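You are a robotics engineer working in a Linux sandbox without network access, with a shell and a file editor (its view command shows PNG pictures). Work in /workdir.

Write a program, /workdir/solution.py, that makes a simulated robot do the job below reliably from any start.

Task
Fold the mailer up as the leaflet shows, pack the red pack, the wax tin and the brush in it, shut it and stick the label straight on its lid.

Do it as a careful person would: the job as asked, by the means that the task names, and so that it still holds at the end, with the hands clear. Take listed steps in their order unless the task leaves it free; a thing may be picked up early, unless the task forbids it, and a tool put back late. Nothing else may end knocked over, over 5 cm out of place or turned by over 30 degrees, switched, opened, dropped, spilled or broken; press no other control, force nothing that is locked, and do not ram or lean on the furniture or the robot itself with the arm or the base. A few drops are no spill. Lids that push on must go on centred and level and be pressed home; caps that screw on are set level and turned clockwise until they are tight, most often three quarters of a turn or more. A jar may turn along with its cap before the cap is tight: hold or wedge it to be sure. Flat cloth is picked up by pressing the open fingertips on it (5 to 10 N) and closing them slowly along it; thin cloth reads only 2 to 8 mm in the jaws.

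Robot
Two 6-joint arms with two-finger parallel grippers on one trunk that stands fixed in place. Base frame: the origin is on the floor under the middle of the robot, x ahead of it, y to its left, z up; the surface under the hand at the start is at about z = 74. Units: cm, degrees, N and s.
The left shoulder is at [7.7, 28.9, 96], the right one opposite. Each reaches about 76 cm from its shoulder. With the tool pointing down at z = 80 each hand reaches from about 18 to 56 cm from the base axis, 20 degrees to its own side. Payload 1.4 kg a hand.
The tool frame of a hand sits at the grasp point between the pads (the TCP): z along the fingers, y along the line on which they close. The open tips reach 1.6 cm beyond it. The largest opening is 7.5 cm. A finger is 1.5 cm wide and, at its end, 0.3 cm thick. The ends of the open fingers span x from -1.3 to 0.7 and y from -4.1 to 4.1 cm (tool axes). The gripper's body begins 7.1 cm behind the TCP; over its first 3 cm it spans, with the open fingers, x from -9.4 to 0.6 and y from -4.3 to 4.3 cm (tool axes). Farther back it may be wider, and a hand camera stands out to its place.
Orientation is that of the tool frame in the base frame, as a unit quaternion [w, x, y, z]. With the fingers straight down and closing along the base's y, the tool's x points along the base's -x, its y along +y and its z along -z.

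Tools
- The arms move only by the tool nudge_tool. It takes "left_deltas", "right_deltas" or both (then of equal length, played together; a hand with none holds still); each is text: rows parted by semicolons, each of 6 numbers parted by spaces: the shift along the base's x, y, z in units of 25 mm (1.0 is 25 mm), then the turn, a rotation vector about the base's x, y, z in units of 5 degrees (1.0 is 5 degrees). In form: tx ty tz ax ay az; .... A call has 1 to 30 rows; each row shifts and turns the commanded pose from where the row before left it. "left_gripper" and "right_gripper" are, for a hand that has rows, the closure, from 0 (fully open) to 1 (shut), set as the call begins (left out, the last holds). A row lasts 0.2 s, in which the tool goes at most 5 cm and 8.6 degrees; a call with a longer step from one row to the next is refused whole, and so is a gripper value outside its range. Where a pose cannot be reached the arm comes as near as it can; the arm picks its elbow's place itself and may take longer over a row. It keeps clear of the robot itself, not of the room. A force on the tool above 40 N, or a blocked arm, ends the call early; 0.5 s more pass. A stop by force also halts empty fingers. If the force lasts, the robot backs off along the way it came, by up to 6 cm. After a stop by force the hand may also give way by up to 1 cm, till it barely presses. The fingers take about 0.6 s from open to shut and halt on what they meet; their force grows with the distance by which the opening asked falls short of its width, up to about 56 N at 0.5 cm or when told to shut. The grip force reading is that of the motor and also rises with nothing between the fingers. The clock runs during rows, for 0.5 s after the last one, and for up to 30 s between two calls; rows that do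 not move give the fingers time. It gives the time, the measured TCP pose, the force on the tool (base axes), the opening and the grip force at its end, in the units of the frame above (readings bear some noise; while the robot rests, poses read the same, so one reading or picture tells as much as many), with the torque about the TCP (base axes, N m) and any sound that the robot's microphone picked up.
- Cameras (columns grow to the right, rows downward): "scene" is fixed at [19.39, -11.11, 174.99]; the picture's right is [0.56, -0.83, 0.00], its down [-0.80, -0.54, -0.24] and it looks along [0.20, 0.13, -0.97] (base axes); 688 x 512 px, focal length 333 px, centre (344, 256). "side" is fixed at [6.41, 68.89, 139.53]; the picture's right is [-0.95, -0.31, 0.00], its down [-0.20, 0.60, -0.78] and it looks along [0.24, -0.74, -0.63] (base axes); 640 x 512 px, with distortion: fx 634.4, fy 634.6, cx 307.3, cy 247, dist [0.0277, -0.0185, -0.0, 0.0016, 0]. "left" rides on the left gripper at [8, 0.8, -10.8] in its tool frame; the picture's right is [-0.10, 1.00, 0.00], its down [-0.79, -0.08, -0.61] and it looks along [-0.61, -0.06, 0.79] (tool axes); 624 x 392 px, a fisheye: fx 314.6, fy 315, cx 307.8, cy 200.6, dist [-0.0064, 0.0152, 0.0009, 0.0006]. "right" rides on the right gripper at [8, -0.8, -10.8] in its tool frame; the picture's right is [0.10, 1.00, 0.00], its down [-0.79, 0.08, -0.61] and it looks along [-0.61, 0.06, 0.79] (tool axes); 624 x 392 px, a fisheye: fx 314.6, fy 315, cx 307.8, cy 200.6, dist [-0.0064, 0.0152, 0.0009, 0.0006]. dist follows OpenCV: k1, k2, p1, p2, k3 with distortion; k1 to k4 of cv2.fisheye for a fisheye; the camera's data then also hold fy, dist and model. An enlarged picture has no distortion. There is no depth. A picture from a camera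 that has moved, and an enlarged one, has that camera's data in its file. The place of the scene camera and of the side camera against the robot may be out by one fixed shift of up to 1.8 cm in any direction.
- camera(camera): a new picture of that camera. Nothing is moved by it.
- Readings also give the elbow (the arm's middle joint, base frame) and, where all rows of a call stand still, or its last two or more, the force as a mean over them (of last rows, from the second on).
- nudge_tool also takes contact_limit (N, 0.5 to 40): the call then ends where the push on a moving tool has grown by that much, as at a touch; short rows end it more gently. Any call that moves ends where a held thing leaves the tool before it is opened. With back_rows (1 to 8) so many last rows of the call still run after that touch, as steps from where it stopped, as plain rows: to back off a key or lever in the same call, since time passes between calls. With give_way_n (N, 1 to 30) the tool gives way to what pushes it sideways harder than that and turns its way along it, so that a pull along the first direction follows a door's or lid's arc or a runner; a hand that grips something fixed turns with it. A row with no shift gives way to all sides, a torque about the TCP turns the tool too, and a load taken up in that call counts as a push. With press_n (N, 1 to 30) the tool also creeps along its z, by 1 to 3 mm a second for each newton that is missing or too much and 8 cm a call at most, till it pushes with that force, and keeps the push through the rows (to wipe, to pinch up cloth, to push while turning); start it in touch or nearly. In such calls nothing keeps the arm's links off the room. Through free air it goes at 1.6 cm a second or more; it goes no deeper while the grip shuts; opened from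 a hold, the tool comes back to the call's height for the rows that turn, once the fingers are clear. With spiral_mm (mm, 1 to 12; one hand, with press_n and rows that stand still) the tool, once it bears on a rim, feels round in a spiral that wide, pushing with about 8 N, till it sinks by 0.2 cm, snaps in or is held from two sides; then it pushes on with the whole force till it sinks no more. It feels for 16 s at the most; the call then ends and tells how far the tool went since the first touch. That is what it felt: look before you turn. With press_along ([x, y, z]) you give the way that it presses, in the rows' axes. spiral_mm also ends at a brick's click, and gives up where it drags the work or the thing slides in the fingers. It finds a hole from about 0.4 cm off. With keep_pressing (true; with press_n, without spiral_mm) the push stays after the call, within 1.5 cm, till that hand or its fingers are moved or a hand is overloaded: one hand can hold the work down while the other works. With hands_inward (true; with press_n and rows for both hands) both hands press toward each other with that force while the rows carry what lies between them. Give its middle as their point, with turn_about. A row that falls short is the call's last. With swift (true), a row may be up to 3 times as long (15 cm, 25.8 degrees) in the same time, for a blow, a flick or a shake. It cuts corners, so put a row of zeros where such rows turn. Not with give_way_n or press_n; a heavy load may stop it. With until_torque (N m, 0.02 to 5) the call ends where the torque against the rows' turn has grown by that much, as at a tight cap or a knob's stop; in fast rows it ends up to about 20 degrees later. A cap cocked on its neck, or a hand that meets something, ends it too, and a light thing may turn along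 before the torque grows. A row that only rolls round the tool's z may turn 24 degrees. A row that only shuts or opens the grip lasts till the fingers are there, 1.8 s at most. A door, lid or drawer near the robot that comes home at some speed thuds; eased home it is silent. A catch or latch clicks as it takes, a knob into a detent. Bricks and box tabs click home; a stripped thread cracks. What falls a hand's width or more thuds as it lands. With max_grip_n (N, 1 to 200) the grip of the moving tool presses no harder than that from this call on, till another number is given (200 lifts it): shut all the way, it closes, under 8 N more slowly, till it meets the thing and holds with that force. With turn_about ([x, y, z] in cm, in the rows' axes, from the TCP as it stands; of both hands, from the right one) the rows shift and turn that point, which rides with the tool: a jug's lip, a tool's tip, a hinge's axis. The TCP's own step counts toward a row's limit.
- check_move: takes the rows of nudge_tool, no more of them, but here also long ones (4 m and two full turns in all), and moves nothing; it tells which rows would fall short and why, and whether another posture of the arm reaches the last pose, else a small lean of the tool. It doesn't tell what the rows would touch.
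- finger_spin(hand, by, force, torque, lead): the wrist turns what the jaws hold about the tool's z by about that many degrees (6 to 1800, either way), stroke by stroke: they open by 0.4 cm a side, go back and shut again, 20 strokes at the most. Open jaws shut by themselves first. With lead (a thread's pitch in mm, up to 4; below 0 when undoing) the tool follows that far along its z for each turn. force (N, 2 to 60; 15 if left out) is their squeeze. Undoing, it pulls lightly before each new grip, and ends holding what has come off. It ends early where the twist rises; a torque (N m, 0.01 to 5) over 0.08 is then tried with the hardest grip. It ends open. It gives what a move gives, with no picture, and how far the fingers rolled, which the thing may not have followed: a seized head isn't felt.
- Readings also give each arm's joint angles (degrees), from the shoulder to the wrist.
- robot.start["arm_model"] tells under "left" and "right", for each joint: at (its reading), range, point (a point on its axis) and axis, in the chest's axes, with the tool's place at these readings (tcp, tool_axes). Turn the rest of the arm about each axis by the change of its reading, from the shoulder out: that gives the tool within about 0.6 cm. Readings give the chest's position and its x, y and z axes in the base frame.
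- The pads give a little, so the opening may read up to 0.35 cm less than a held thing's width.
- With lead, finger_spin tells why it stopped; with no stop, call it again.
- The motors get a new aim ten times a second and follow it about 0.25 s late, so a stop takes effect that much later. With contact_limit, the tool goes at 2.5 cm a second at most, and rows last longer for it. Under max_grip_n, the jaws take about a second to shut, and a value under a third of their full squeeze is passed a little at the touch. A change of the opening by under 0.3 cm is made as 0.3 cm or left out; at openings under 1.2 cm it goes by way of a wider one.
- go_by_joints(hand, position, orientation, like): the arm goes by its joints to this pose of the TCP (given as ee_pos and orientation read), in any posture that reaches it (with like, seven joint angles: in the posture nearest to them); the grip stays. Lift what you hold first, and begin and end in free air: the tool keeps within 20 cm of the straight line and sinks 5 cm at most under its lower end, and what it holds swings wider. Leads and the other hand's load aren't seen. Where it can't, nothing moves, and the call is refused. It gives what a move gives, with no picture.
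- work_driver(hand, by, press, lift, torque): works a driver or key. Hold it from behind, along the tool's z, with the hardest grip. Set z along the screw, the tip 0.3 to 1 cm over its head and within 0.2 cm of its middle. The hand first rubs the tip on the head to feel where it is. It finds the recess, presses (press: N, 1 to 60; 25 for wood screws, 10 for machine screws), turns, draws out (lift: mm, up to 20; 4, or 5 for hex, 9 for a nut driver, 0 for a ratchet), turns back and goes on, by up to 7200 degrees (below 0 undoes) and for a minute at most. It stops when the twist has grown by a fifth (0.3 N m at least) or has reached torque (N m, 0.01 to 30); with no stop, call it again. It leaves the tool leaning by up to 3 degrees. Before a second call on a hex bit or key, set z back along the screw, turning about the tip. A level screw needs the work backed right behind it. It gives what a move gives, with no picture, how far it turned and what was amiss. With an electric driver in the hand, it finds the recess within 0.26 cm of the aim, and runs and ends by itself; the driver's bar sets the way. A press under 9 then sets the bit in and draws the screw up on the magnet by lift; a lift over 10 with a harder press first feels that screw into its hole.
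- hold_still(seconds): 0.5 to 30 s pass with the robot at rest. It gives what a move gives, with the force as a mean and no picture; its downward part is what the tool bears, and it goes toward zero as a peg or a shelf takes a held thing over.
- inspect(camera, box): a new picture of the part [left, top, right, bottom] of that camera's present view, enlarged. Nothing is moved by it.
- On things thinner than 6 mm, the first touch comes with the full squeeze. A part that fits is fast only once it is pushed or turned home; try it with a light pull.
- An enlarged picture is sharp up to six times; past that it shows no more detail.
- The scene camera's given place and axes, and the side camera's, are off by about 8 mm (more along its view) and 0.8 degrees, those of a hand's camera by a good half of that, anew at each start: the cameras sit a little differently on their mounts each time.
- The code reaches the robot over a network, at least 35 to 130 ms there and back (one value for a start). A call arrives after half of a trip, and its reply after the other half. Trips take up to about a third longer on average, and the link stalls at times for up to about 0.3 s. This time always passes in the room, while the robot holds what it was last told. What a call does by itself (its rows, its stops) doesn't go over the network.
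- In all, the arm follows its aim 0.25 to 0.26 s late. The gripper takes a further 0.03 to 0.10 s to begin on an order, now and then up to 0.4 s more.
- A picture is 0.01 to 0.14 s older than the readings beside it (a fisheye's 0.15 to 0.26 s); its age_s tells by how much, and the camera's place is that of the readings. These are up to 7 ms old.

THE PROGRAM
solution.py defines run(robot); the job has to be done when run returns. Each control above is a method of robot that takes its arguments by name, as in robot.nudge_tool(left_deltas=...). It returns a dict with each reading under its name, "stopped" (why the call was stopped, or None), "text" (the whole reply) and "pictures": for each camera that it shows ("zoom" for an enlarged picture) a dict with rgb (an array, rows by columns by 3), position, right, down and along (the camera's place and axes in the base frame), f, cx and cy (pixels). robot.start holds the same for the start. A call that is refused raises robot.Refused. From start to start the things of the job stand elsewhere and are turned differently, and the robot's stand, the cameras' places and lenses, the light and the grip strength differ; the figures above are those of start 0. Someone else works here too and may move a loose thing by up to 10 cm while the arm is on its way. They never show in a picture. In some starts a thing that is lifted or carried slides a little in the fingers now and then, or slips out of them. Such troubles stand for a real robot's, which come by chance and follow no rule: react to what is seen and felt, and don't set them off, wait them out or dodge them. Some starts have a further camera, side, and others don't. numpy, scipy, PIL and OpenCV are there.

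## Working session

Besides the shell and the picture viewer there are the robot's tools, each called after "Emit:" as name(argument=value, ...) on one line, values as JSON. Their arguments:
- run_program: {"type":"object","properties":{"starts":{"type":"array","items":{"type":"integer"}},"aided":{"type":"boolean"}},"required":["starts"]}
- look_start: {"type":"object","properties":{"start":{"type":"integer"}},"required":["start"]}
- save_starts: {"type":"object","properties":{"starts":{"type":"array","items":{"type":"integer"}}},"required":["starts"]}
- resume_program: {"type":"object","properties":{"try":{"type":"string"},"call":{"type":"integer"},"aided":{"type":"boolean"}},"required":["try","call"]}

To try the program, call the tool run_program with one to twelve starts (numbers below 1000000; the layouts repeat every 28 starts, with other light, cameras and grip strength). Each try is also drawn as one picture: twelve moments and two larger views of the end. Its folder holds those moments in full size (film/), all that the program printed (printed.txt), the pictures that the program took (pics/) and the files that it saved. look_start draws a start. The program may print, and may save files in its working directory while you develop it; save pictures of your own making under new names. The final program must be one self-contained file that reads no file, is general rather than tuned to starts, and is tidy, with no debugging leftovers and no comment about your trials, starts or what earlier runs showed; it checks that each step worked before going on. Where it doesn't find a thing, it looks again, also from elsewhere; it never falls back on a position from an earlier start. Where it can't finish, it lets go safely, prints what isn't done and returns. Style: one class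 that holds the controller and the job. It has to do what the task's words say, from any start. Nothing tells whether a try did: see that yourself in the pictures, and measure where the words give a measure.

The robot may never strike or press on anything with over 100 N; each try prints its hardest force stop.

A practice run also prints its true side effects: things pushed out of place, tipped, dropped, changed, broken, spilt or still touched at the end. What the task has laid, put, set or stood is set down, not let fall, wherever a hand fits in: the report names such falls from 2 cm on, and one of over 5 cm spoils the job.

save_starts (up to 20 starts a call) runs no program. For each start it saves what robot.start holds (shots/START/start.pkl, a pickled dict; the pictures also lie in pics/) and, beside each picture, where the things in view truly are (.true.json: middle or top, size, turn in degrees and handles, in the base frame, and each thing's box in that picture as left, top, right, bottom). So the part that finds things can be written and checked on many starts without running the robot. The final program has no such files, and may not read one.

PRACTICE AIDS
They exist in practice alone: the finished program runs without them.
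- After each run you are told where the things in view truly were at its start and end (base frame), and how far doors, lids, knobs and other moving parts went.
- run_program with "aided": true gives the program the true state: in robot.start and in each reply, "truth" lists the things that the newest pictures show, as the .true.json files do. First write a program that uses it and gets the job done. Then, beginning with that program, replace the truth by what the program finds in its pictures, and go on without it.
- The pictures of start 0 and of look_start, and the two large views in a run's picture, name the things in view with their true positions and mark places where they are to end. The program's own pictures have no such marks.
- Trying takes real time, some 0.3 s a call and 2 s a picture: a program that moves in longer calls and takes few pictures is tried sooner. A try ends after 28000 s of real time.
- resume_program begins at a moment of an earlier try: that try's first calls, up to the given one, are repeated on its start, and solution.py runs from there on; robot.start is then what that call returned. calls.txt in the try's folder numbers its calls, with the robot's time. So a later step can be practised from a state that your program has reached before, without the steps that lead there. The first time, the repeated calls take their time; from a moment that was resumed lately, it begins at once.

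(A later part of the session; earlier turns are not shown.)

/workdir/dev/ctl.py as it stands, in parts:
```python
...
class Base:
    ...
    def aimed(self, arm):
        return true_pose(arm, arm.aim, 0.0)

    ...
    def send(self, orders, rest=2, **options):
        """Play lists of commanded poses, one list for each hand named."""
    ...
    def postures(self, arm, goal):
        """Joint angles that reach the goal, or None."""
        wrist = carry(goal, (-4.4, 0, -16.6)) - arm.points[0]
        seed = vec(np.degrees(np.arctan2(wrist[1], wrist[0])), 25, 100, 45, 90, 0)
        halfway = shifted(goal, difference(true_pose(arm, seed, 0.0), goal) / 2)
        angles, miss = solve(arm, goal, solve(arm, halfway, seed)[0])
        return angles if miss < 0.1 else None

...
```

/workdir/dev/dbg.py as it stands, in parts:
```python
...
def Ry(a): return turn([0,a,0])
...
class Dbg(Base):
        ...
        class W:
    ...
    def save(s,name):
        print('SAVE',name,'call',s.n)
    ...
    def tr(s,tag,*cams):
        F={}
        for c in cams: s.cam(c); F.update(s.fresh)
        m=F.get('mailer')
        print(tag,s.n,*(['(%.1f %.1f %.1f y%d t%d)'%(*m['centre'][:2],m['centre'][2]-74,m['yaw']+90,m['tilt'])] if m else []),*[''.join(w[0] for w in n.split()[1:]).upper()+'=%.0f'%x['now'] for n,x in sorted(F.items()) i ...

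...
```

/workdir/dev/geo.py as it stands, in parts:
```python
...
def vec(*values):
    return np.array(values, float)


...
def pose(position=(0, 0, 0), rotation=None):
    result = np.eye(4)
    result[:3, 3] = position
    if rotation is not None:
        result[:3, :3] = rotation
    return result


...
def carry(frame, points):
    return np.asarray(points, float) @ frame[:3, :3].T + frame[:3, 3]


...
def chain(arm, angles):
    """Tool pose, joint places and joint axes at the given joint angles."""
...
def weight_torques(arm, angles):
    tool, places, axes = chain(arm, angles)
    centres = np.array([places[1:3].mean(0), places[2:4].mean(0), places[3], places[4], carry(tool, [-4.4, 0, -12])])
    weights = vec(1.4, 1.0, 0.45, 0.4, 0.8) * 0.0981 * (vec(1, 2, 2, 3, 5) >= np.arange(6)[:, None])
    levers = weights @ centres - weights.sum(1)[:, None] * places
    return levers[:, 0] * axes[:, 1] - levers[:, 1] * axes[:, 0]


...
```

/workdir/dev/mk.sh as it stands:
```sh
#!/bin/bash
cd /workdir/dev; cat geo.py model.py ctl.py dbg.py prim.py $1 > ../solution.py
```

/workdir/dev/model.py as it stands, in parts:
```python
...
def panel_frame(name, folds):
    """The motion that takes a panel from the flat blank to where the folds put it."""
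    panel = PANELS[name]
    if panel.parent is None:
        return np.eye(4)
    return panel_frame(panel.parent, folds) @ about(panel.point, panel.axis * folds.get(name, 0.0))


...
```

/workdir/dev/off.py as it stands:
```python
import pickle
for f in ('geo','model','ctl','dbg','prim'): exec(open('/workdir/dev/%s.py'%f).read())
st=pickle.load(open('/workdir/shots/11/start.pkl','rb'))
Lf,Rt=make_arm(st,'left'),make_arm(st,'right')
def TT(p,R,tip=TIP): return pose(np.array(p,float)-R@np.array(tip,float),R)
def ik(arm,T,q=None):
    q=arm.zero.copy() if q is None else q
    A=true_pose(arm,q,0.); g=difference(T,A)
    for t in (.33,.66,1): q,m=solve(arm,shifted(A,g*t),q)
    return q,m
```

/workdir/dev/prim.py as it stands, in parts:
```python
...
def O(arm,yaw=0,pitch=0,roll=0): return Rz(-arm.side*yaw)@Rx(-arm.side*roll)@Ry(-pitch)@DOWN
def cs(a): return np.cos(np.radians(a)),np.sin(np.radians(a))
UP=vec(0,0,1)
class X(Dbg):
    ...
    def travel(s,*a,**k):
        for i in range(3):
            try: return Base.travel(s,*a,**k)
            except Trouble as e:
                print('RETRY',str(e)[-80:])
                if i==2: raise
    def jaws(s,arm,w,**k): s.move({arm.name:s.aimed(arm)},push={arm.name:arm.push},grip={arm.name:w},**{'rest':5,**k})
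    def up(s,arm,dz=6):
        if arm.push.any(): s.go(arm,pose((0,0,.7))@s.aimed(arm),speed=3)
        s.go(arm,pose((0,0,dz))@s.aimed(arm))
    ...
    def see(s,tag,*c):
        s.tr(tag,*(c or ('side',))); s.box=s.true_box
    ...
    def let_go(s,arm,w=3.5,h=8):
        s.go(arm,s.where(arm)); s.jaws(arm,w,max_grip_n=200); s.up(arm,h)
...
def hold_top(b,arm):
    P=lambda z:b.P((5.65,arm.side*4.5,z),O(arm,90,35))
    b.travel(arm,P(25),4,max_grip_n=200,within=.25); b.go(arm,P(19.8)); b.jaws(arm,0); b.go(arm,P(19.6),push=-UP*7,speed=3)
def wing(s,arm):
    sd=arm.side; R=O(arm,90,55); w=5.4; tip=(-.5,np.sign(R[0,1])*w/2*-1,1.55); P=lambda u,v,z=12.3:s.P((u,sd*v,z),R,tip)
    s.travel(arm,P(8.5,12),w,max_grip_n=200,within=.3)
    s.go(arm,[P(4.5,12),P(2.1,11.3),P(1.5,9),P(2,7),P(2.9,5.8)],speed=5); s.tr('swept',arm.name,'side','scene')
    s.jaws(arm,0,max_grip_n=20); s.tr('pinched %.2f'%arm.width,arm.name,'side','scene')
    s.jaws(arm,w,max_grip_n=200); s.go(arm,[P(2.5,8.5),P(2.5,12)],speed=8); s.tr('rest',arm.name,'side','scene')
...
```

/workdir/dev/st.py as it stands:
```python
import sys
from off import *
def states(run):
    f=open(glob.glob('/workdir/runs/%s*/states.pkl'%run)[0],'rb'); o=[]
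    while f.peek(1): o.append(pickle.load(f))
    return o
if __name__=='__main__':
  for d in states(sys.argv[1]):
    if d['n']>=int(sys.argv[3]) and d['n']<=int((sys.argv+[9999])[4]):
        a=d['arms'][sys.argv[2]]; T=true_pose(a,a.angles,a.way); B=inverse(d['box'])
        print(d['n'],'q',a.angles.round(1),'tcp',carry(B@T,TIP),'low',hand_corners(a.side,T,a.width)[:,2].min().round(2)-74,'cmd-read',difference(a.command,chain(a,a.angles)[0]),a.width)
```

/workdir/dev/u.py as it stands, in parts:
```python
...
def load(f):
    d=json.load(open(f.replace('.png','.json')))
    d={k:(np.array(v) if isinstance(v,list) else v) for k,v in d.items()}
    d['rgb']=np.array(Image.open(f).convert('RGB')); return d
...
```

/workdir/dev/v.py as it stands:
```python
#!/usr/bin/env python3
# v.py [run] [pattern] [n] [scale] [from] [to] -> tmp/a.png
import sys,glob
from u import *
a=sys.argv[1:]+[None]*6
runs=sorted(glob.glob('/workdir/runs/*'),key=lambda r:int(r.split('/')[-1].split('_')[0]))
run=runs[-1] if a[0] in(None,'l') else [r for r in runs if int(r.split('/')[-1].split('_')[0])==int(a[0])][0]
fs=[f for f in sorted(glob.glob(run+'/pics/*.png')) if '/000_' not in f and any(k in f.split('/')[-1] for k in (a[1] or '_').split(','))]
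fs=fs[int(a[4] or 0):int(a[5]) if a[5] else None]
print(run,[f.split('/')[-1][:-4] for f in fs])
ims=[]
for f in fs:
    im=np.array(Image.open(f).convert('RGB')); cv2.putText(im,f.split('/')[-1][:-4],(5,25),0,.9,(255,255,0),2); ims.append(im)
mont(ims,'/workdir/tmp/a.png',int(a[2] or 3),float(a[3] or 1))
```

Emit:
resume_program(try="073_start11", call=601, aided=true)

```text
start 11: the program ran to its end; ended at 982 s after 35 calls; force stops 0; side effects: so mailer left dust is still touched; so mailer flap is still touched; so tin was dropped, not set down; wax tin was let fall 8 cm into its place; picture: runs/074_start11/film.png
truly, at the start (base frame, cm): mailer middle [40.7, 4.3, 74.1], turned -89.0 degrees; red pack middle [36.5, -25.7, 74.8], turned -16.0 degrees; mailer inside top [41.1, 4.3, 74.3], turned -89.0 degrees; wax tin middle [55.3, -17.1, 74.8], turned 142.0 degrees; brush middle [45.2, -26.0, 74.9], turned 73.0 degrees; label middle [39.4, 39.2, 81.5], turned -87.0 degrees; mailer right inner wall middle [40.9, -15.6, 74.1], turned to 0.0 degrees (shut 90.0, open 0.0); mailer left front ear middle [31.9, 16.2, 74.1], turned to -0.0 degrees (shut 90.0, open 0.0); mailer front wall middle [31.9, 4.2, 74.1], turned to 0.0 degrees (shut 90.0, open 0.0); mailer right wall top middle [40.8, -12.2, 74.1], turned to 0.0 degrees (shut 90.0, open 0.0); mailer right outer wall middle [40.8, -8.7, 74.1], turned to -0.0 degrees (shut 90.0, open 0.0); mailer right front ear middle [32.1, -7.8, 74.1], turned to -0.0 degrees (shut 90.0, open 0.0); mailer left outer wall middle [40.5, 17.3, 74.1], turned to -0.0 degrees (shut 90.0, open 0.0); mailer left wall top middle [40.5, 20.8, 74.1], turned to 0.0 degrees (shut 90.0, open 0.0); mailer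 left inner wall middle [40.5, 24.2, 74.1], turned to 0.0 degrees (shut 90.0, open 0.0); mailer right back ear middle [49.5, -7.6, 74.1], turned to 0.0 degrees (shut 90.0, open 0.0)
truly, at the end (base frame, cm): mailer middle [33.9, 1.2, 74.1], turned -116.0 degrees; red pack middle [36.5, 5.1, 75.1], turned -111.0 degrees; mailer inside top [34.3, 1.0, 74.3], turned -116.0 degrees; wax tin middle [36.6, -0.2, 75.1], turned 86.0 degrees; brush middle [32.8, -4.5, 75.2], turned 64.0 degrees; label middle [39.4, 39.2, 81.5], turned -87.0 degrees; mailer left lid wing middle [40.6, 7.1, 86.0], turned to 100.9 degrees (shut 90.0, open 0.0); mailer tuck flap middle [39.2, -1.4, 94.2], turned to -0.8 degrees (shut 90.0, open 0.0); mailer left wall top middle [38.1, 9.7, 80.5], turned to 80.7 degrees (shut 90.0, open 0.0); mailer lid middle [39.0, -1.3, 85.9], turned to -1.8 degrees (shut 90.0, open 0.0); mailer left outer wall middle [38.2, 10.0, 77.3], turned to 89.6 degrees (shut 90.0, open 0.0); mailer back wall middle [39.0, -1.3, 77.3], turned to 90.5 degrees (shut 90.0, open 0.0); mailer front wall middle [28.8, 3.7, 77.3], turned to 89.5 degrees (shut 90.0, open 0.0); mailer right lid wing middle [33.2, -7.9, 86.0], turned to 95.6 degrees (shut 90.0, open 0.0); mailer right wall top middle [29.7, -7.4, 80.5], turned to 81.8 degrees (shut 90.0, open 0.0); mailer right inner wall middle [29.9, -7.0, 77.4], turned to 97.5 degrees (shut 90.0, open 0.0)
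truly, parts that move: mailer right inner wall turns from 90 (shut) to 0 (open) degrees: 0 at the start, 0 to 97.6 on the way, 97.5 at the end; mailer left front ear turns from 90 (shut) to 0 (open) degrees: -0 at the start, -0 to 89.5 on the way, 89.5 at the end; mailer front wall turns from 90 (shut) to 0 (open) degrees: 0 at the start, 0 to 89.5 on the way, 89.5 at the end; mailer right wall top turns from 90 (shut) to 0 (open) degrees: 0 at the start, 0 to 81.8 on the way, 81.8 at the end; mailer right outer wall turns from 90 (shut) to 0 (open) degrees: -0 at the start, -0 to 89.6 on the way, 89.6 at the end; mailer right front ear turns from 90 (shut) to 0 (open) degrees: -0 at the start, -0 to -0 on the way, -0 at the end; mailer left outer wall turns from 90 (shut) to 0 (open) degrees: -0 at the start, -0 to 89.6 on the way, 89.6 at the end; mailer left wall top turns from 90 (shut) to 0 (open) degrees: 0 at the start, 0 to 81 on the way, 80.7 at the end
 604 (38.2 -2.6 0.2 y4 t0) BW=90 LBE=90 LFE=90 LIW=98 LLW=97 LOW=90 LWT=81 RLW=96 TF=2
held 0.21 618 (38.2 -2.9 0.1 y6 t0) FW=90 LLW=69 RWT=82
SAVE held call 618
RETRY w 5: joint 4 at its end (1 is at the shoulder); short by 1.4 cm and 1.0 degrees)
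swept 627 (34.6 0.3 0.1 y-20 t0) LLW=95 L=-2 RBE=90
pinched 0.00 631 (34.6 0.3 0.1 y-20 t0)
rest 636 (33.9 1.2 0.1 y-26 t0) LLW=101 RIW=98 TF=-1
SAVE tuck call 636
```

```bash
cd /workdir/dev; python3 - <<'E'
p=open('prim.py').read()
p=p[:p.index('def wing(s')]+'''def wing(s,arm,p=55,keep=False):
    sd=arm.side; R=O(arm,90,p); w=5.4; tip=(-.5,np.sign(R[0,1])*w/2*-1,1.55); P=lambda u,v,z=11.8:s.P((u,sd*v,z),R,tip)
    s.travel(arm,P(8.5,12),w,max_grip_n=200,within=.3)
    s.go(arm,[P(4.5,12),P(2.1,11.3),P(1.5,9),P(2,7.2),P(2.9,6.3)],speed=5); s.tr('swept',arm.name,'side','scene')
    s.jaws(arm,0,max_grip_n=40); s.tr('pinched %.2f'%arm.width,arm.name,'side','scene')
    if keep: s.go(arm,s.aimed(arm),push=-UP*4); keep(); s.go(arm,s.aimed(arm))
    s.jaws(arm,w,max_grip_n=200); s.go(arm,[P(2.5,8.5),P(2.5,12)],speed=8); s.tr('rest',arm.name,'side','scene')
def tuck(s,arm,v=2):
    sd=arm.side; R=O(arm,90,40); w=5.4; tip=(-.5,np.sign(R[0,1])*w/2*-1,1.55); P=lambda u,z:s.P((u,sd*v,17.1+z),R,tip); cams=(arm.name,'side','scene')
    s.travel(arm,P(8.3,3.5),w,max_grip_n=200,within=.3)
    s.go(arm,[P(4.5,3.5),P(1.9,2.7),P(1.3,.3),P(1.8,-1.5),P(2.7,-2.5)],speed=5); s.tr('swept',*cams)
    s.go(arm,[P(2.3,0),P(2.3,4)],speed=8); s.tr('rest',*cams)
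def shut(s,arm,th=114,d=3.3):
    cams=(arm.name,'side','scene'); R=O(arm,90,30); w=2*d*cs(th/2)[0]+.4; tip=(.3,-np.sign(R[0,1])*w/2,1.55)
    P=lambda t,e=th:s.P(carry(panel_frame('tuck flap',{'back wall':90,'lid':t,'tuck flap':e}),(22.6+d,0,0)),Ry(-max(0,t-33))@R,tip)
    s.travel(arm,pose((0,0,4))@P(0,90),w,within=.3); s.go(arm,[P(0,90),P(0)],speed=5); s.tr('roof',*cams)
    for t in (20,35,50,60,70):
        s.go(arm,[P(t-7),P(t)],speed=5); s.tr('t%d'%t,*cams)
    s.save('in'); s.jaws(arm,6); s.up(arm,5); s.see('free',*cams)
    Q=lambda z:s.P((-2.5,0,z),O(arm,30,20))
    s.travel(arm,Q(15),0); s.go(arm,Q(6.8),speed=4)
    for F in (4,10): s.go(arm,Q(6.6),push=-UP*F); s.tr('F%d'%F,*cams)
    s.up(arm,8); s.see('free',*cams)
'''
open('prim.py','w').write(p)
E
cat > e1.py <<'E'
def go(robot):
    b=s=X(robot,('073',547)); L,R=b.left,b.right; b.see('','side','scene','right')
    hold_top(b,R); wing(b,L); b.let_go(R,h=6); b.travel(R,b.P((2,-22,20),O(R,80,45))); b.see('','side','scene','right'); b.save('wing')
    def both():
        b.let_go(L,h=6); b.save('stack'); tuck(b,L); b.save('tuck')
    hold_top(b,L); wing(b,R,66,both); b.travel(R,b.P((2,-24,20),O(R,80,45))); b.see('','side','scene','right'); b.save('creased')
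    shut(b,L); b.save('shut')
E
./mk.sh e1.py
```

```text
(no output)
```

Emit:
resume_program(try="073_start11", call=547, aided=true)

```text
start 11: the program ran to its end; ended at 992 s after 125 calls; force stops 0; side effects: so tin was dropped, not set down; wax tin was let fall 8 cm into its place; picture: runs/075_start11/film.png
truly, at the start (base frame, cm): mailer middle [40.7, 4.3, 74.1], turned -89.0 degrees; red pack middle [36.5, -25.7, 74.8], turned -16.0 degrees; mailer inside top [41.1, 4.3, 74.3], turned -89.0 degrees; wax tin middle [55.3, -17.1, 74.8], turned 142.0 degrees; brush middle [45.2, -26.0, 74.9], turned 73.0 degrees; label middle [39.4, 39.2, 81.5], turned -87.0 degrees; mailer right inner wall middle [40.9, -15.6, 74.1], turned to 0.0 degrees (shut 90.0, open 0.0); mailer left front ear middle [31.9, 16.2, 74.1], turned to -0.0 degrees (shut 90.0, open 0.0); mailer front wall middle [31.9, 4.2, 74.1], turned to 0.0 degrees (shut 90.0, open 0.0); mailer right wall top middle [40.8, -12.2, 74.1], turned to 0.0 degrees (shut 90.0, open 0.0); mailer right outer wall middle [40.8, -8.7, 74.1], turned to -0.0 degrees (shut 90.0, open 0.0); mailer right front ear middle [32.1, -7.8, 74.1], turned to -0.0 degrees (shut 90.0, open 0.0); mailer left outer wall middle [40.5, 17.3, 74.1], turned to -0.0 degrees (shut 90.0, open 0.0); mailer left wall top middle [40.5, 20.8, 74.1], turned to 0.0 degrees (shut 90.0, open 0.0); mailer left inner wall middle [40.5, 24.2, 74.1], turned to 0.0 degrees (shut 90.0, open 0.0); mailer right back ear middle [49.5, -7.6, 74.1], turned to 0.0 degrees (shut 90.0, open 0.0)
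truly, at the end (base frame, cm): mailer middle [37.1, -2.3, 74.1], turned -81.0 degrees; label middle [39.4, 39.2, 81.5], turned -87.0 degrees; mailer tuck flap middle [31.2, -3.2, 87.9], turned to 9.7 degrees (shut 90.0, open 0.0); mailer lid middle [38.1, -2.1, 83.6], turned to 54.1 degrees (shut 90.0, open 0.0); mailer left lid wing middle [35.5, 6.0, 81.7], turned to 96.9 degrees (shut 90.0, open 0.0); mailer right lid wing middle [38.1, -10.4, 81.7], turned to 103.2 degrees (shut 90.0, open 0.0); mailer front wall middle [31.5, -3.1, 77.3], turned to 89.6 degrees (shut 90.0, open 0.0); mailer left wall top middle [35.6, 7.1, 80.5], turned to 81.0 degrees (shut 90.0, open 0.0); mailer right wall top middle [38.6, -11.7, 80.5], turned to 81.7 degrees (shut 90.0, open 0.0); mailer back wall middle [42.6, -1.4, 77.3], turned to 91.2 degrees (shut 90.0, open 0.0); mailer left inner wall middle [35.7, 6.8, 77.5], turned to 98.3 degrees (shut 90.0, open 0.0); mailer left front ear middle [32.5, 6.6, 77.2], turned to 89.5 degrees (shut 90.0, open 0.0); mailer left outer wall middle [35.6, 7.5, 77.3], turned to 89.6 degrees (shut 90.0, open 0.0); mailer right outer wall middle [38.7, -12.0, 77.3], turned to 89.6 degrees (shut 90.0, open 0.0); label feeder middle [43.4, 39.3, 77.7], turned -87.0 degrees
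truly, parts that move: mailer right inner wall turns from 90 (shut) to 0 (open) degrees: 0 at the start, 0 to 97.6 on the way, 97.6 at the end; mailer left front ear turns from 90 (shut) to 0 (open) degrees: -0 at the start, -0 to 89.5 on the way, 89.5 at the end; mailer front wall turns from 90 (shut) to 0 (open) degrees: 0 at the start, 0 to 89.6 on the way, 89.6 at the end; mailer right wall top turns from 90 (shut) to 0 (open) degrees: 0 at the start, 0 to 81.7 on the way, 81.7 at the end; mailer right outer wall turns from 90 (shut) to 0 (open) degrees: -0 at the start, -0 to 89.6 on the way, 89.6 at the end; mailer right front ear turns from 90 (shut) to 0 (open) degrees: -0 at the start, -0 to 89.5 on the way, 89.5 at the end; mailer left outer wall turns from 90 (shut) to 0 (open) degrees: -0 at the start, -0 to 89.6 on the way, 89.6 at the end; mailer left wall top turns from 90 (shut) to 0 (open) degrees: 0 at the start, 0 to 81 on the way, 81 at the end
 550 (37.6 -2.6 0.1 y4 t0) LBE=90 LFE=90 LIW=98 LOW=90 LWT=81 RIW=98 ROW=90 RWT=82
swept 562 (37.5 -2.7 0.2 y5 t1) BW=90 LLW=124 TF=2
pinched 0.48 566 (37.5 -2.7 0.2 y5 t0) LLW=172
rest 571 (37.6 -2.7 0.2 y4 t0) LLW=97
 578 (38.3 -3.2 0.1 y5 t0) TF=0
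SAVE wing call 578
RETRY w 8: joint 4 at its end (1 is at the shoulder); short by 0.9 cm and 2.0 degrees)
swept 594 (38.2 -3.2 0.2 y5 t0) FW=90 RFE=90 RLW=134
pinched 0.60 598 (38.3 -3.2 0.2 y5 t0) RLW=172
SAVE stack call 602
swept 610 (38.4 -2.9 0.2 y5 t0) L=2 TF=32
rest 614 (38.1 -2.6 0.1 y5 t0) RBE=90 TF=20
SAVE tuck call 614
rest 620 (37.9 -2.2 0.1 y9 t0) L=5 RLW=104 TF=15
 624 (37.9 -2.2 0.1 y9 t0)
SAVE creased call 624
roof 632 (37.2 -2.1 0.1 y9 t0) L=9
t20 636 (37.2 -2.1 0.1 y9 t0) L=24 TF=14
t35 640 (37.4 -2.1 0.1 y9 t0) L=46
t50 644 (37.3 -2.2 0.1 y9 t0) L=61
t60 648 (37.3 -2.2 0.1 y9 t0) L=73
t70 652 (37.3 -2.2 0.1 y9 t0) L=86
SAVE in call 652
free 657 (37.1 -2.2 0.1 y9 t0) L=61 TF=12
F4 663 (37.2 -2.2 0.1 y9 t0) L=88
F10 667 (37.2 -2.2 0.1 y9 t0) TF=9
free 672 (37.1 -2.3 0.1 y9 t0) L=54
SAVE shut call 672
```

```bash
cd /workdir/dev; python3 st.py 075 left 600 612| cut -c1-160; python3 v.py 75 side,left,scene 3 .8 17 23
```

```text
600 q [ 29.3  29.2  75.9  53.7  61.5 -47.9] tcp [ 5.72  4.43 20.29] low 19.86 cmd-read [-0.14 -0.33  1.65 -2.38 -0.61  0.07] 0.21
601 q [ 29.3  29.1  75.8  53.7  61.5 -47.6] tcp [ 5.75  4.42 20.34] low 19.909999999999997 cmd-read [-0.16 -0.32  1.6  -2.37 -0.69 -0.24] 3.51
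602 q [ 29.2  31.7  59.1  67.6  61.6 -47.7] tcp [ 6.09  4.14 26.05] low 25.599999999999994 cmd-read [-0.45 -0.04 -0.22 -0.9   1.86 -0.31] 3.51
603 q [ 27.   43.3  54.6  58.8  57.5 -49.3] tcp [11.53  2.07 20.27] low 19.760000000000005 cmd-read [-0.63 -0.01 -1.09  0.37  1.54  0.07] 5.4
604 q [ 26.9  43.2  55.1  58.8  57.6 -49.1] tcp [11.37  2.23 19.91] low 19.439999999999998 cmd-read [-0.99 -0.24  0.52 -1.48  0.51 -0.59] 5.4
605 q [ 26.9  43.2  56.2  58.8  57.2 -49.1] tcp [10.98  2.36 19.41] low 18.879999999999995 cmd-read [-0.93 -0.39  1.41 -2.38 -0.44 -0.72] 5.4
606 q [ 26.9  41.8  56.6  58.5  57.  -49.1] tcp [10.94  2.29 20.48] low 19.989999999999995 cmd-read [-0.88 -0.47  1.23 -2.48 -0.34 -0.9 ] 5.4
607 q [ 29.7  29.3  85.8  31.5  59.  -44.8] tcp [ 8.27  1.12 18.06] low 17.200000000000003 cmd-read [-2.31  0.49 -3.66  2.7   6.5  -1.85] 5.39
611 q [ 30.3  29.1  76.7  45.6  60.6 -45.2] tcp [ 7.29  2.09 21.01] low 20.33 cmd-read [-2.31 -0.22  1.37 -0.87  2.81 -1.28] 5.39
/workdir/runs/075_start11 ['690_left', '691_side', '692_scene', '694_left', '695_side', '696_scene']
```

View /workdir/tmp/a.png

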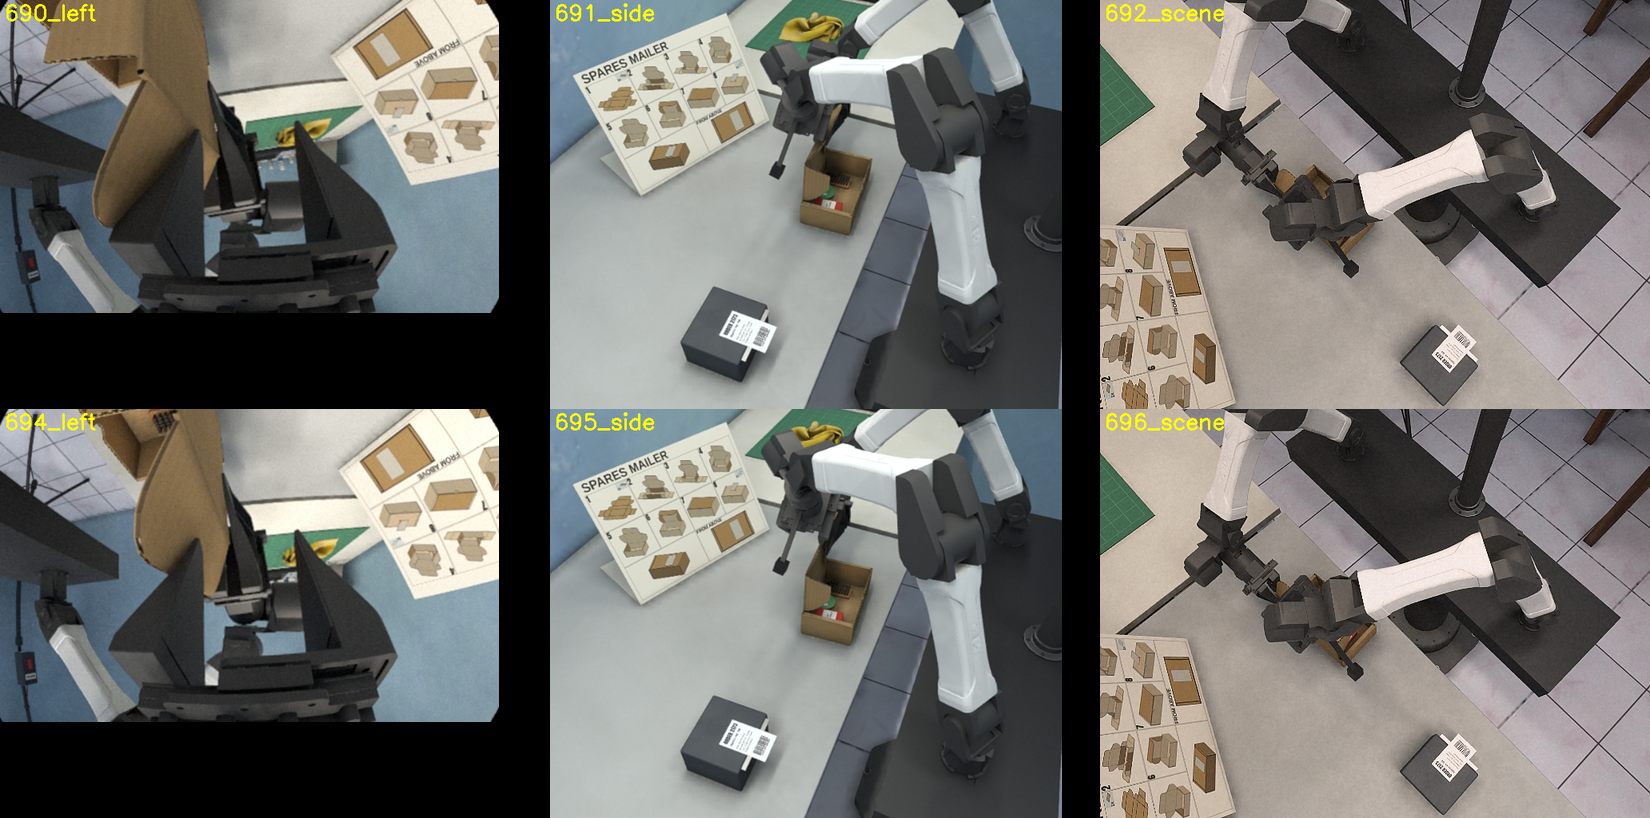

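```bash
cd /workdir/dev; cat > e1.py <<'E'
def go(robot):
    b=X(robot); rng=np.random.default_rng(0); log=[]
    for arm in (b.left,b.right):
        def cmd(q,rest=2,n=1):
            b.send({arm.name:[chain(arm,x)[0] for x in np.linspace(arm.aim,q,n+1)[1:]]},rest=rest); arm.aim=q
            log.append((arm.name,n,q.copy(),arm.angles.copy(),weight_torques(arm,arm.angles),b.reply[arm.name+'_force'],b.reply[arm.name+'_ft_torque']))
        arm.aim=arm.angles.copy()
        for i in range(16):
            while True:
                T=pose((rng.uniform(28,50),arm.side*rng.uniform(12,30),rng.uniform(90,102)),O(arm,rng.uniform(0,80),rng.uniform(10,45)))
                q=b.postures(arm,T)
                if q is not None and q[2]<138 and q[3]<75 and abs(q[5])<105: break
            try:
                cmd(q,n=int(np.abs(q-arm.aim).max()/rng.choice([3,7]))+2)
                if i%4==0:
                    for k in [1]*5+[-1]*8: cmd(arm.aim+k*vec(.2,.7,.5,.5,.5,.5))
            except Trouble as e: print(e)
    pickle.dump(log,open('log.pkl','wb'))
E
./mk.sh e1.py
```

```text
(no output)
```

Emit:
run_program(starts=[11,4,5])

```text
start 11: the program ran to its end; ended at 224 s after 136 calls; force stops 0; side effects: none; picture: runs/076_start11/film.png
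truly, at the start (base frame, cm): mailer middle [40.7, 4.3, 74.1], turned -89.0 degrees; red pack middle [36.5, -25.7, 74.8], turned -16.0 degrees; mailer inside top [41.1, 4.3, 74.3], turned -89.0 degrees; wax tin middle [55.3, -17.1, 74.8], turned 142.0 degrees; brush middle [45.2, -26.0, 74.9], turned 73.0 degrees; label middle [39.4, 39.2, 81.5], turned -87.0 degrees; mailer right inner wall middle [40.9, -15.6, 74.1], turned to 0.0 degrees (shut 90.0, open 0.0); mailer left front ear middle [31.9, 16.2, 74.1], turned to -0.0 degrees (shut 90.0, open 0.0); mailer front wall middle [31.9, 4.2, 74.1], turned to 0.0 degrees (shut 90.0, open 0.0); mailer right wall top middle [40.8, -12.2, 74.1], turned to 0.0 degrees (shut 90.0, open 0.0); mailer right outer wall middle [40.8, -8.7, 74.1], turned to -0.0 degrees (shut 90.0, open 0.0); mailer right front ear middle [32.1, -7.8, 74.1], turned to -0.0 degrees (shut 90.0, open 0.0); mailer left outer wall middle [40.5, 17.3, 74.1], turned to -0.0 degrees (shut 90.0, open 0.0); mailer left wall top middle [40.5, 20.8, 74.1], turned to 0.0 degrees (shut 90.0, open 0.0); mailer left inner wall middle [40.5, 24.2, 74.1], turned to 0.0 degrees (shut 90.0, open 0.0); mailer right back ear middle [49.5, -7.6, 74.1], turned to 0.0 degrees (shut 90.0, open 0.0)
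truly, at the end (base frame, cm): mailer middle [40.7, 4.3, 74.1], turned -89.0 degrees; red pack middle [36.5, -25.7, 74.8], turned -16.0 degrees; mailer inside top [41.1, 4.3, 74.3], turned -89.0 degrees; wax tin middle [55.3, -17.1, 74.8], turned 142.0 degrees; brush middle [45.2, -26.0, 74.9], turned 73.0 degrees; label middle [39.4, 39.2, 81.5], turned -87.0 degrees; mailer left wall top middle [40.5, 20.8, 74.1], turned to 0.0 degrees (shut 90.0, open 0.0); mailer left back ear middle [49.2, 16.4, 74.1], turned to 0.0 degrees (shut 90.0, open 0.0); mailer right front ear middle [32.1, -7.8, 74.1], turned to -0.0 degrees (shut 90.0, open 0.0); mailer left outer wall middle [40.5, 17.3, 74.1], turned to -0.0 degrees (shut 90.0, open 0.0); mailer right inner wall middle [40.9, -15.6, 74.1], turned to 0.0 degrees (shut 90.0, open 0.0); mailer right wall top middle [40.8, -12.2, 74.1], turned to 0.0 degrees (shut 90.0, open 0.0); mailer left inner wall middle [40.5, 24.2, 74.1], turned to 0.0 degrees (shut 90.0, open 0.0); mailer right outer wall middle [40.8, -8.7, 74.1], turned to -0.0 degrees (shut 90.0, open 0.0); mailer left lid wing middle [58.0, 15.5, 74.1], turned to 0.0 degrees (shut 90.0, open 0.0); mailer left front ear middle [31.9, 16.2, 74.1], turned to -0.0 degrees (shut 90.0, open 0.0)
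truly, parts that move: mailer right inner wall turns from 90 (shut) to 0 (open) degrees: 0 at the start, 0 to 0 on the way, 0 at the end; mailer left front ear turns from 90 (shut) to 0 (open) degrees: -0 at the start, -0 to -0 on the way, -0 at the end; mailer front wall turns from 90 (shut) to 0 (open) degrees: 0 at the start, 0 to 0 on the way, 0 at the end; mailer right wall top turns from 90 (shut) to 0 (open) degrees: 0 at the start, 0 to 0 on the way, 0 at the end; mailer right outer wall turns from 90 (shut) to 0 (open) degrees: -0 at the start, -0 to -0 on the way, -0 at the end; mailer right front ear turns from 90 (shut) to 0 (open) degrees: -0 at the start, -0 to -0 on the way, -0 at the end; mailer left outer wall turns from 90 (shut) to 0 (open) degrees: -0 at the start, -0 to -0 on the way, -0 at the end; mailer left wall top turns from 90 (shut) to 0 (open) degrees: 0 at the start, 0 to 0 on the way, 0 at the end

start 4: the program ran to its end; ended at 218 s after 136 calls; force stops 0; side effects: none; picture: runs/076_start4/film.png
truly, at the start (base frame, cm): mailer middle [38.9, 7.8, 74.1], turned -74.0 degrees; red pack middle [50.3, -21.3, 74.8], turned -92.0 degrees; mailer inside top [39.3, 7.9, 74.3], turned -74.0 degrees; wax tin middle [29.3, -23.0, 74.8], turned 146.0 degrees; brush middle [60.6, -28.9, 74.9], turned 119.0 degrees; label middle [44.7, 39.6, 81.5], turned -124.0 degrees; mailer front wall middle [30.4, 5.4, 74.1], turned to 0.0 degrees (shut 90.0, open 0.0); mailer left front ear middle [27.3, 16.9, 74.1], turned to -0.0 degrees (shut 90.0, open 0.0); mailer left outer wall middle [35.3, 20.3, 74.1], turned to -0.0 degrees (shut 90.0, open 0.0); mailer left wall top middle [34.4, 23.6, 74.1], turned to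 0.0 degrees (shut 90.0, open 0.0); mailer back wall middle [47.4, 10.2, 74.1], turned to -0.0 degrees (shut 90.0, open 0.0); mailer left inner wall middle [33.5, 26.9, 74.1], turned to 0.0 degrees (shut 90.0, open 0.0); mailer left back ear middle [43.9, 21.7, 74.1], turned to 0.0 degrees (shut 90.0, open 0.0); mailer right front ear middle [33.8, -6.1, 74.1], turned to -0.0 degrees (shut 90.0, open 0.0); mailer right outer wall middle [42.4, -4.7, 74.1], turned to -0.0 degrees (shut 90.0, open 0.0); mailer right wall top middle [43.4, -8.1, 74.1], turned to 0.0 degrees (shut 90.0, open 0.0)
truly, at the end (base frame, cm): mailer middle [38.9, 7.8, 74.1], turned -74.0 degrees; red pack middle [50.3, -21.3, 74.8], turned -92.0 degrees; mailer inside top [39.3, 7.9, 74.3], turned -74.0 degrees; wax tin middle [29.3, -23.0, 74.8], turned 146.0 degrees; brush middle [60.6, -28.9, 74.9], turned 119.0 degrees; label middle [44.7, 39.6, 81.5], turned -124.0 degrees; mailer left back ear middle [43.9, 21.7, 74.1], turned to 0.0 degrees (shut 90.0, open 0.0); mailer left lid wing middle [52.7, 23.1, 74.1], turned to 0.0 degrees (shut 90.0, open 0.0); mailer left outer wall middle [35.3, 20.3, 74.1], turned to -0.0 degrees (shut 90.0, open 0.0); mailer back wall middle [47.4, 10.2, 74.1], turned to -0.0 degrees (shut 90.0, open 0.0); label feeder middle [48.1, 37.3, 77.7], turned -124.0 degrees; mailer left wall top middle [34.4, 23.6, 74.1], turned to 0.0 degrees (shut 90.0, open 0.0); mailer lid middle [55.7, 12.5, 74.1], turned to -0.0 degrees (shut 90.0, open 0.0); mailer left inner wall middle [33.5, 26.9, 74.1], turned to 0.0 degrees (shut 90.0, open 0.0); mailer right inner wall middle [44.3, -11.4, 74.1], turned to 0.0 degrees (shut 90.0, open 0.0); mailer left front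 ear middle [27.3, 16.9, 74.1], turned to -0.0 degrees (shut 90.0, open 0.0)
truly, parts that move: mailer front wall turns from 90 (shut) to 0 (open) degrees: 0 at the start, 0 to 0 on the way, 0 at the end; mailer left front ear turns from 90 (shut) to 0 (open) degrees: -0 at the start, -0 to -0 on the way, -0 at the end; mailer left outer wall turns from 90 (shut) to 0 (open) degrees: -0 at the start, -0 to -0 on the way, -0 at the end; mailer left wall top turns from 90 (shut) to 0 (open) degrees: 0 at the start, 0 to 0 on the way, 0 at the end; mailer back wall turns from 90 (shut) to 0 (open) degrees: -0 at the start, -0 to -0 on the way, -0 at the end; mailer left inner wall turns from 90 (shut) to 0 (open) degrees: 0 at the start, 0 to 0 on the way, 0 at the end; mailer left back ear turns from 90 (shut) to 0 (open) degrees: 0 at the start, 0 to 0 on the way, 0 at the end; mailer right front ear turns from 90 (shut) to 0 (open) degrees: -0 at the start, -0 to -0 on the way, -0 at the end

start 5: the program ran to its end; ended at 213 s after 136 calls; force stops 0; side effects: none; picture: runs/076_start5/film.png
truly, at the start (base frame, cm): mailer middle [29.3, 11.1, 74.1], turned -94.0 degrees; red pack middle [28.3, -23.1, 74.8], turned 91.0 degrees; mailer inside top [29.7, 11.1, 74.3], turned -94.0 degrees; wax tin middle [39.1, -20.2, 74.8], turned -173.0 degrees; brush middle [51.8, -11.4, 74.9], turned 115.0 degrees; label middle [34.2, 45.2, 81.5], turned -87.0 degrees; mailer left outer wall middle [30.1, 24.1, 74.1], turned to -0.0 degrees (shut 90.0, open 0.0); mailer front wall middle [20.5, 11.7, 74.1], turned to 0.0 degrees (shut 90.0, open 0.0); mailer back wall middle [38.1, 10.6, 74.1], turned to -0.0 degrees (shut 90.0, open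 0.0); mailer left front ear middle [21.4, 23.7, 74.1], turned to -0.0 degrees (shut 90.0, open 0.0); mailer left back ear middle [38.7, 22.5, 74.1], turned to 0.0 degrees (shut 90.0, open 0.0); mailer left wall top middle [30.3, 27.6, 74.1], turned to 0.0 degrees (shut 90.0, open 0.0); mailer left inner wall middle [30.6, 31.0, 74.1], turned to 0.0 degrees (shut 90.0, open 0.0); mailer right outer wall middle [28.5, -1.8, 74.1], turned to -0.0 degrees (shut 90.0, open 0.0); mailer lid middle [46.7, 10.0, 74.1], turned to -0.0 degrees (shut 90.0, open 0.0); mailer left lid wing middle [47.4, 21.0, 74.1], turned to 0.0 degrees (shut 90.0, open 0.0)
truly, at the end (base frame, cm): mailer middle [29.3, 11.1, 74.1], turned -94.0 degrees; red pack middle [28.3, -23.1, 74.8], turned 91.0 degrees; mailer inside top [29.7, 11.1, 74.3], turned -94.0 degrees; wax tin middle [39.1, -20.2, 74.8], turned -173.0 degrees; brush middle [51.8, -11.4, 74.9], turned 115.0 degrees; label middle [34.2, 45.2, 81.5], turned -87.0 degrees; mailer left lid wing middle [47.4, 21.0, 74.1], turned to 0.0 degrees (shut 90.0, open 0.0); mailer left back ear middle [38.7, 22.5, 74.1], turned to 0.0 degrees (shut 90.0, open 0.0); mailer lid middle [46.7, 10.0, 74.1], turned to -0.0 degrees (shut 90.0, open 0.0); mailer back wall middle [38.1, 10.6, 74.1], turned to -0.0 degrees (shut 90.0, open 0.0); mailer tuck flap middle [55.0, 9.5, 74.1], turned to -0.0 degrees (shut 90.0, open 0.0); mailer left outer wall middle [30.1, 24.1, 74.1], turned to -0.0 degrees (shut 90.0, open 0.0); mailer left wall top middle [30.3, 27.6, 74.1], turned to 0.0 degrees (shut 90.0, open 0.0); mailer left inner wall middle [30.6, 31.0, 74.1], turned to 0.0 degrees (shut 90.0, open 0.0); mailer right inner wall middle [28.0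, -8.7, 74.1], turned to 0.0 degrees (shut 90.0, open 0.0); mailer leaflet middle [73.1, 21.5, 87.3], turned -72.0 degrees
truly, parts that move: mailer left outer wall turns from 90 (shut) to 0 (open) degrees: -0 at the start, -0 to -0 on the way, -0 at the end; mailer front wall turns from 90 (shut) to 0 (open) degrees: 0 at the start, 0 to 0 on the way, 0 at the end; mailer back wall turns from 90 (shut) to 0 (open) degrees: -0 at the start, -0 to -0 on the way, -0 at the end; mailer left front ear turns from 90 (shut) to 0 (open) degrees: -0 at the start, -0 to -0 on the way, -0 at the end; mailer left back ear turns from 90 (shut) to 0 (open) degrees: 0 at the start, 0 to 0 on the way, 0 at the end; mailer left wall top turns from 90 (shut) to 0 (open) degrees: 0 at the start, 0 to 0 on the way, 0 at the end; mailer left inner wall turns from 90 (shut) to 0 (open) degrees: 0 at the start, 0 to 0 on the way, 0 at the end; mailer right outer wall turns from 90 (shut) to 0 (open) degrees: -0 at the start, -0 to -0 on the way, -0 at the end
```

```bash
cd /workdir/dev; cat > /tmp/r.py <<'E'
import pickle,numpy as np
np.set_printoptions(precision=2,suppress=True,linewidth=200)
for s in (11,4,5):
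    L=pickle.load(open(f'/workdir/runs/076_start{s}/log.pkl','rb'))
    for h in ('left','right'):
        D=[l for l in L if l[0]==h]; Q=np.array([l[2] for l in D]); A=np.array([l[3] for l in D]); W=np.array([l[4] for l in D]); big=np.array([l[1]>1 for l in D])[1:]
        dq=np.diff(Q,axis=0); lag=(Q-A)[1:]; W=W[1:]
        if s==11 and h=='left':
            for i in range(0,14): print(dq[i].round(1),lag[i],W[i,1:4],D[i+1][5])
        o=[]
        for j in range(6):
            k=big&(np.abs(dq[:,j])>4); sg=np.sign(dq[k,j]); X=np.c_[sg,np.ones(k.sum())]
            if j in(1,): X=np.c_[X,sg*(W[k,j]-10),W[k,j]-10]
            c=np.linalg.lstsq(X,lag[k,j],rcond=None)[0]; o.append('%s±%.2f'%(c,np.std(lag[k,j]-X@c)))
        print(s,h[0],*o)
        mv=np.abs(np.diff(A,axis=0))>.1
        print('   small',*['%.2f/%.2f max %.2f'%(np.mean(lag[~big&mv[:,j]&(dq[:,j]>0),j]),np.mean(lag[~big&mv[:,j]&(dq[:,j]<0),j]),np.abs(lag[~big,j]).max()) for j in range(6)],sep=' | ')
E
python3 /tmp/r.py
```

```text
[0.2 0.7 0.5 0.5 0.5 0.5] [-0.06 -0.47  0.36 -0.47  0.83 -0.01] [6.71 5.63 0.8 ] [3.1, -1.5, 0.7]
[0.2 0.7 0.5 0.5 0.5 0.5] [-0.04  0.2   0.45  0.01  0.79  0.3 ] [6.69 5.6  0.79] [2.4, -1.2, 1.1]
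[0.2 0.7 0.5 0.5 0.5 0.5] [0.14 0.86 0.34 0.39 0.89 0.54] [6.66 5.56 0.77] [-1.4, -0.6, 1.8]
[0.2 0.7 0.5 0.5 0.5 0.5] [0.29 1.1  0.78 0.74 1.11 0.62] [6.7  5.53 0.76] [0.4, 1.0, 2.4]
[0.2 0.7 0.5 0.5 0.5 0.5] [0.3  0.96 0.74 0.71 0.92 0.5 ] [6.73 5.44 0.73] [0.1, 0.1, 2.3]
[-0.2 -0.7 -0.5 -0.5 -0.5 -0.5] [0.13 0.26 0.34 0.29 0.44 0.03] [6.74 5.45 0.73] [0.0, 1.3, 0.0]
[-0.2 -0.7 -0.5 -0.5 -0.5 -0.5] [ 0.02 -0.36 -0.22 -0.18  0.01 -0.39] [6.73 5.45 0.73] [0.9, -0.3, -1.3]
[-0.2 -0.7 -0.5 -0.5 -0.5 -0.5] [-0.02 -1.02 -0.78 -0.59 -0.39 -0.51] [6.72 5.45 0.74] [0.4, 0.3, -2.6]
[-0.2 -0.7 -0.5 -0.5 -0.5 -0.5] [-0.15 -1.4  -0.86 -1.11 -0.8  -0.5 ] [6.72 5.49 0.75] [-0.1, -0.6, -2.4]
[-0.2 -0.7 -0.5 -0.5 -0.5 -0.5] [-0.35 -1.12 -0.98 -1.09 -0.75 -0.68] [6.66 5.58 0.78] [-0.8, -0.4, -1.5]
[-0.2 -0.7 -0.5 -0.5 -0.5 -0.5] [-0.34 -1.12 -1.07 -0.99 -0.44 -0.48] [6.63 5.65 0.81] [-0.3, -0.6, -2.7]
[-0.2 -0.7 -0.5 -0.5 -0.5 -0.5] [-0.36 -0.96 -1.18 -0.69 -0.59 -0.38] [6.58 5.73 0.84] [-1.1, -1.2, -2.9]
[-0.2 -0.7 -0.5 -0.5 -0.5 -0.5] [-0.16 -1.02 -1.06 -0.94 -0.4  -0.3 ] [6.55 5.8  0.87] [0.6, -1.5, -1.4]
[-26.2   8.7 -23.4  47.  -49.9 -91.2] [-0.31  1.02 -1.13  0.71 -1.02 -0.44] [7.37 5.63 0.33] [-5.4, -2.4, -2.1]
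11 l [0.33 0.07]±0.10 [ 1.3  -0.31  0.1  -0.02]±0.14 [0.89 0.06]±0.21 [ 0.91 -0.37]±0.23 [0.76 0.06]±0.17 [0.6  0.19]±0.12
   small | 0.15/-0.19 max 0.49 | 0.73/-1.02 max 1.40 | 0.75/-0.85 max 1.20 | 0.31/-0.99 max 1.62 | 0.71/-0.58 max 1.11 | 0.63/-0.39 max 0.82
11 r [0.43 0.05]±0.10 [ 1.44 -0.48  0.11 -0.08]±0.13 [ 0.98 -0.09]±0.23 [0.79 0.02]±0.21 [ 0.91 -0.14]±0.12 [ 0.69 -0.01]±0.09
   small | 0.16/-0.29 max 0.57 | 0.86/-1.16 max 1.52 | 0.65/-0.80 max 1.23 | 0.73/-0.65 max 1.15 | 0.54/-0.81 max 1.14 | 0.47/-0.43 max 0.89
4 l [0.47 0.12]±0.12 [ 1.45 -0.33  0.15 -0.01]±0.21 [ 0.98 -0.21]±0.26 [ 0.91 -0.03]±0.23 [0.84 0.08]±0.17 [0.69 0.26]±0.20
   small | 0.12/-0.13 max 0.67 | 0.76/-0.88 max 1.30 | 0.60/-1.09 max 1.60 | 0.72/-0.61 max 1.28 | 0.73/-0.56 max 1.19 | 0.80/-0.46 max 1.32
4 r [0.34 0.  ]±0.23 [ 1.15 -0.07  0.07 -0.  ]±0.29 [ 1.   -0.07]±0.42 [ 0.93 -0.24]±0.33 [ 0.71 -0.05]±0.20 [ 0.88 -0.03]±0.17
   small | 0.07/-0.15 max 0.47 | 0.77/-1.10 max 1.40 | 0.85/-0.93 max 1.51 | 0.64/-0.81 max 1.20 | 0.36/-0.68 max 1.13 | 0.51/-0.51 max 0.96
5 l [0.41 0.01]±0.11 [ 1.22 -0.31  0.05 -0.07]±0.15 [ 0.9  -0.25]±0.27 [ 0.85 -0.03]±0.21 [ 0.6  -0.08]±0.18 [0.71 0.14]±0.16
   small | -0.06/-0.30 max 0.52 | 0.76/-1.05 max 1.50 | 0.63/-0.79 max 1.29 | 0.65/-0.78 max 1.30 | 0.55/-0.52 max 0.88 | 0.55/-0.55 max 0.92
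5 r [ 0.36 -0.03]±0.17 [ 0.94 -0.19 -0.03 -0.1 ]±0.16 [ 0.99 -0.13]±0.28 [ 0.9 -0.1]±0.21 [ 0.65 -0.18]±0.16 [0.63 0.02]±0.14
   small | 0.12/-0.30 max 0.55 | 1.08/-0.95 max 1.38 | 0.46/-1.08 max 1.52 | 0.68/-0.65 max 1.19 | 0.31/-0.79 max 1.15 | 0.30/-0.49 max 0.86
```

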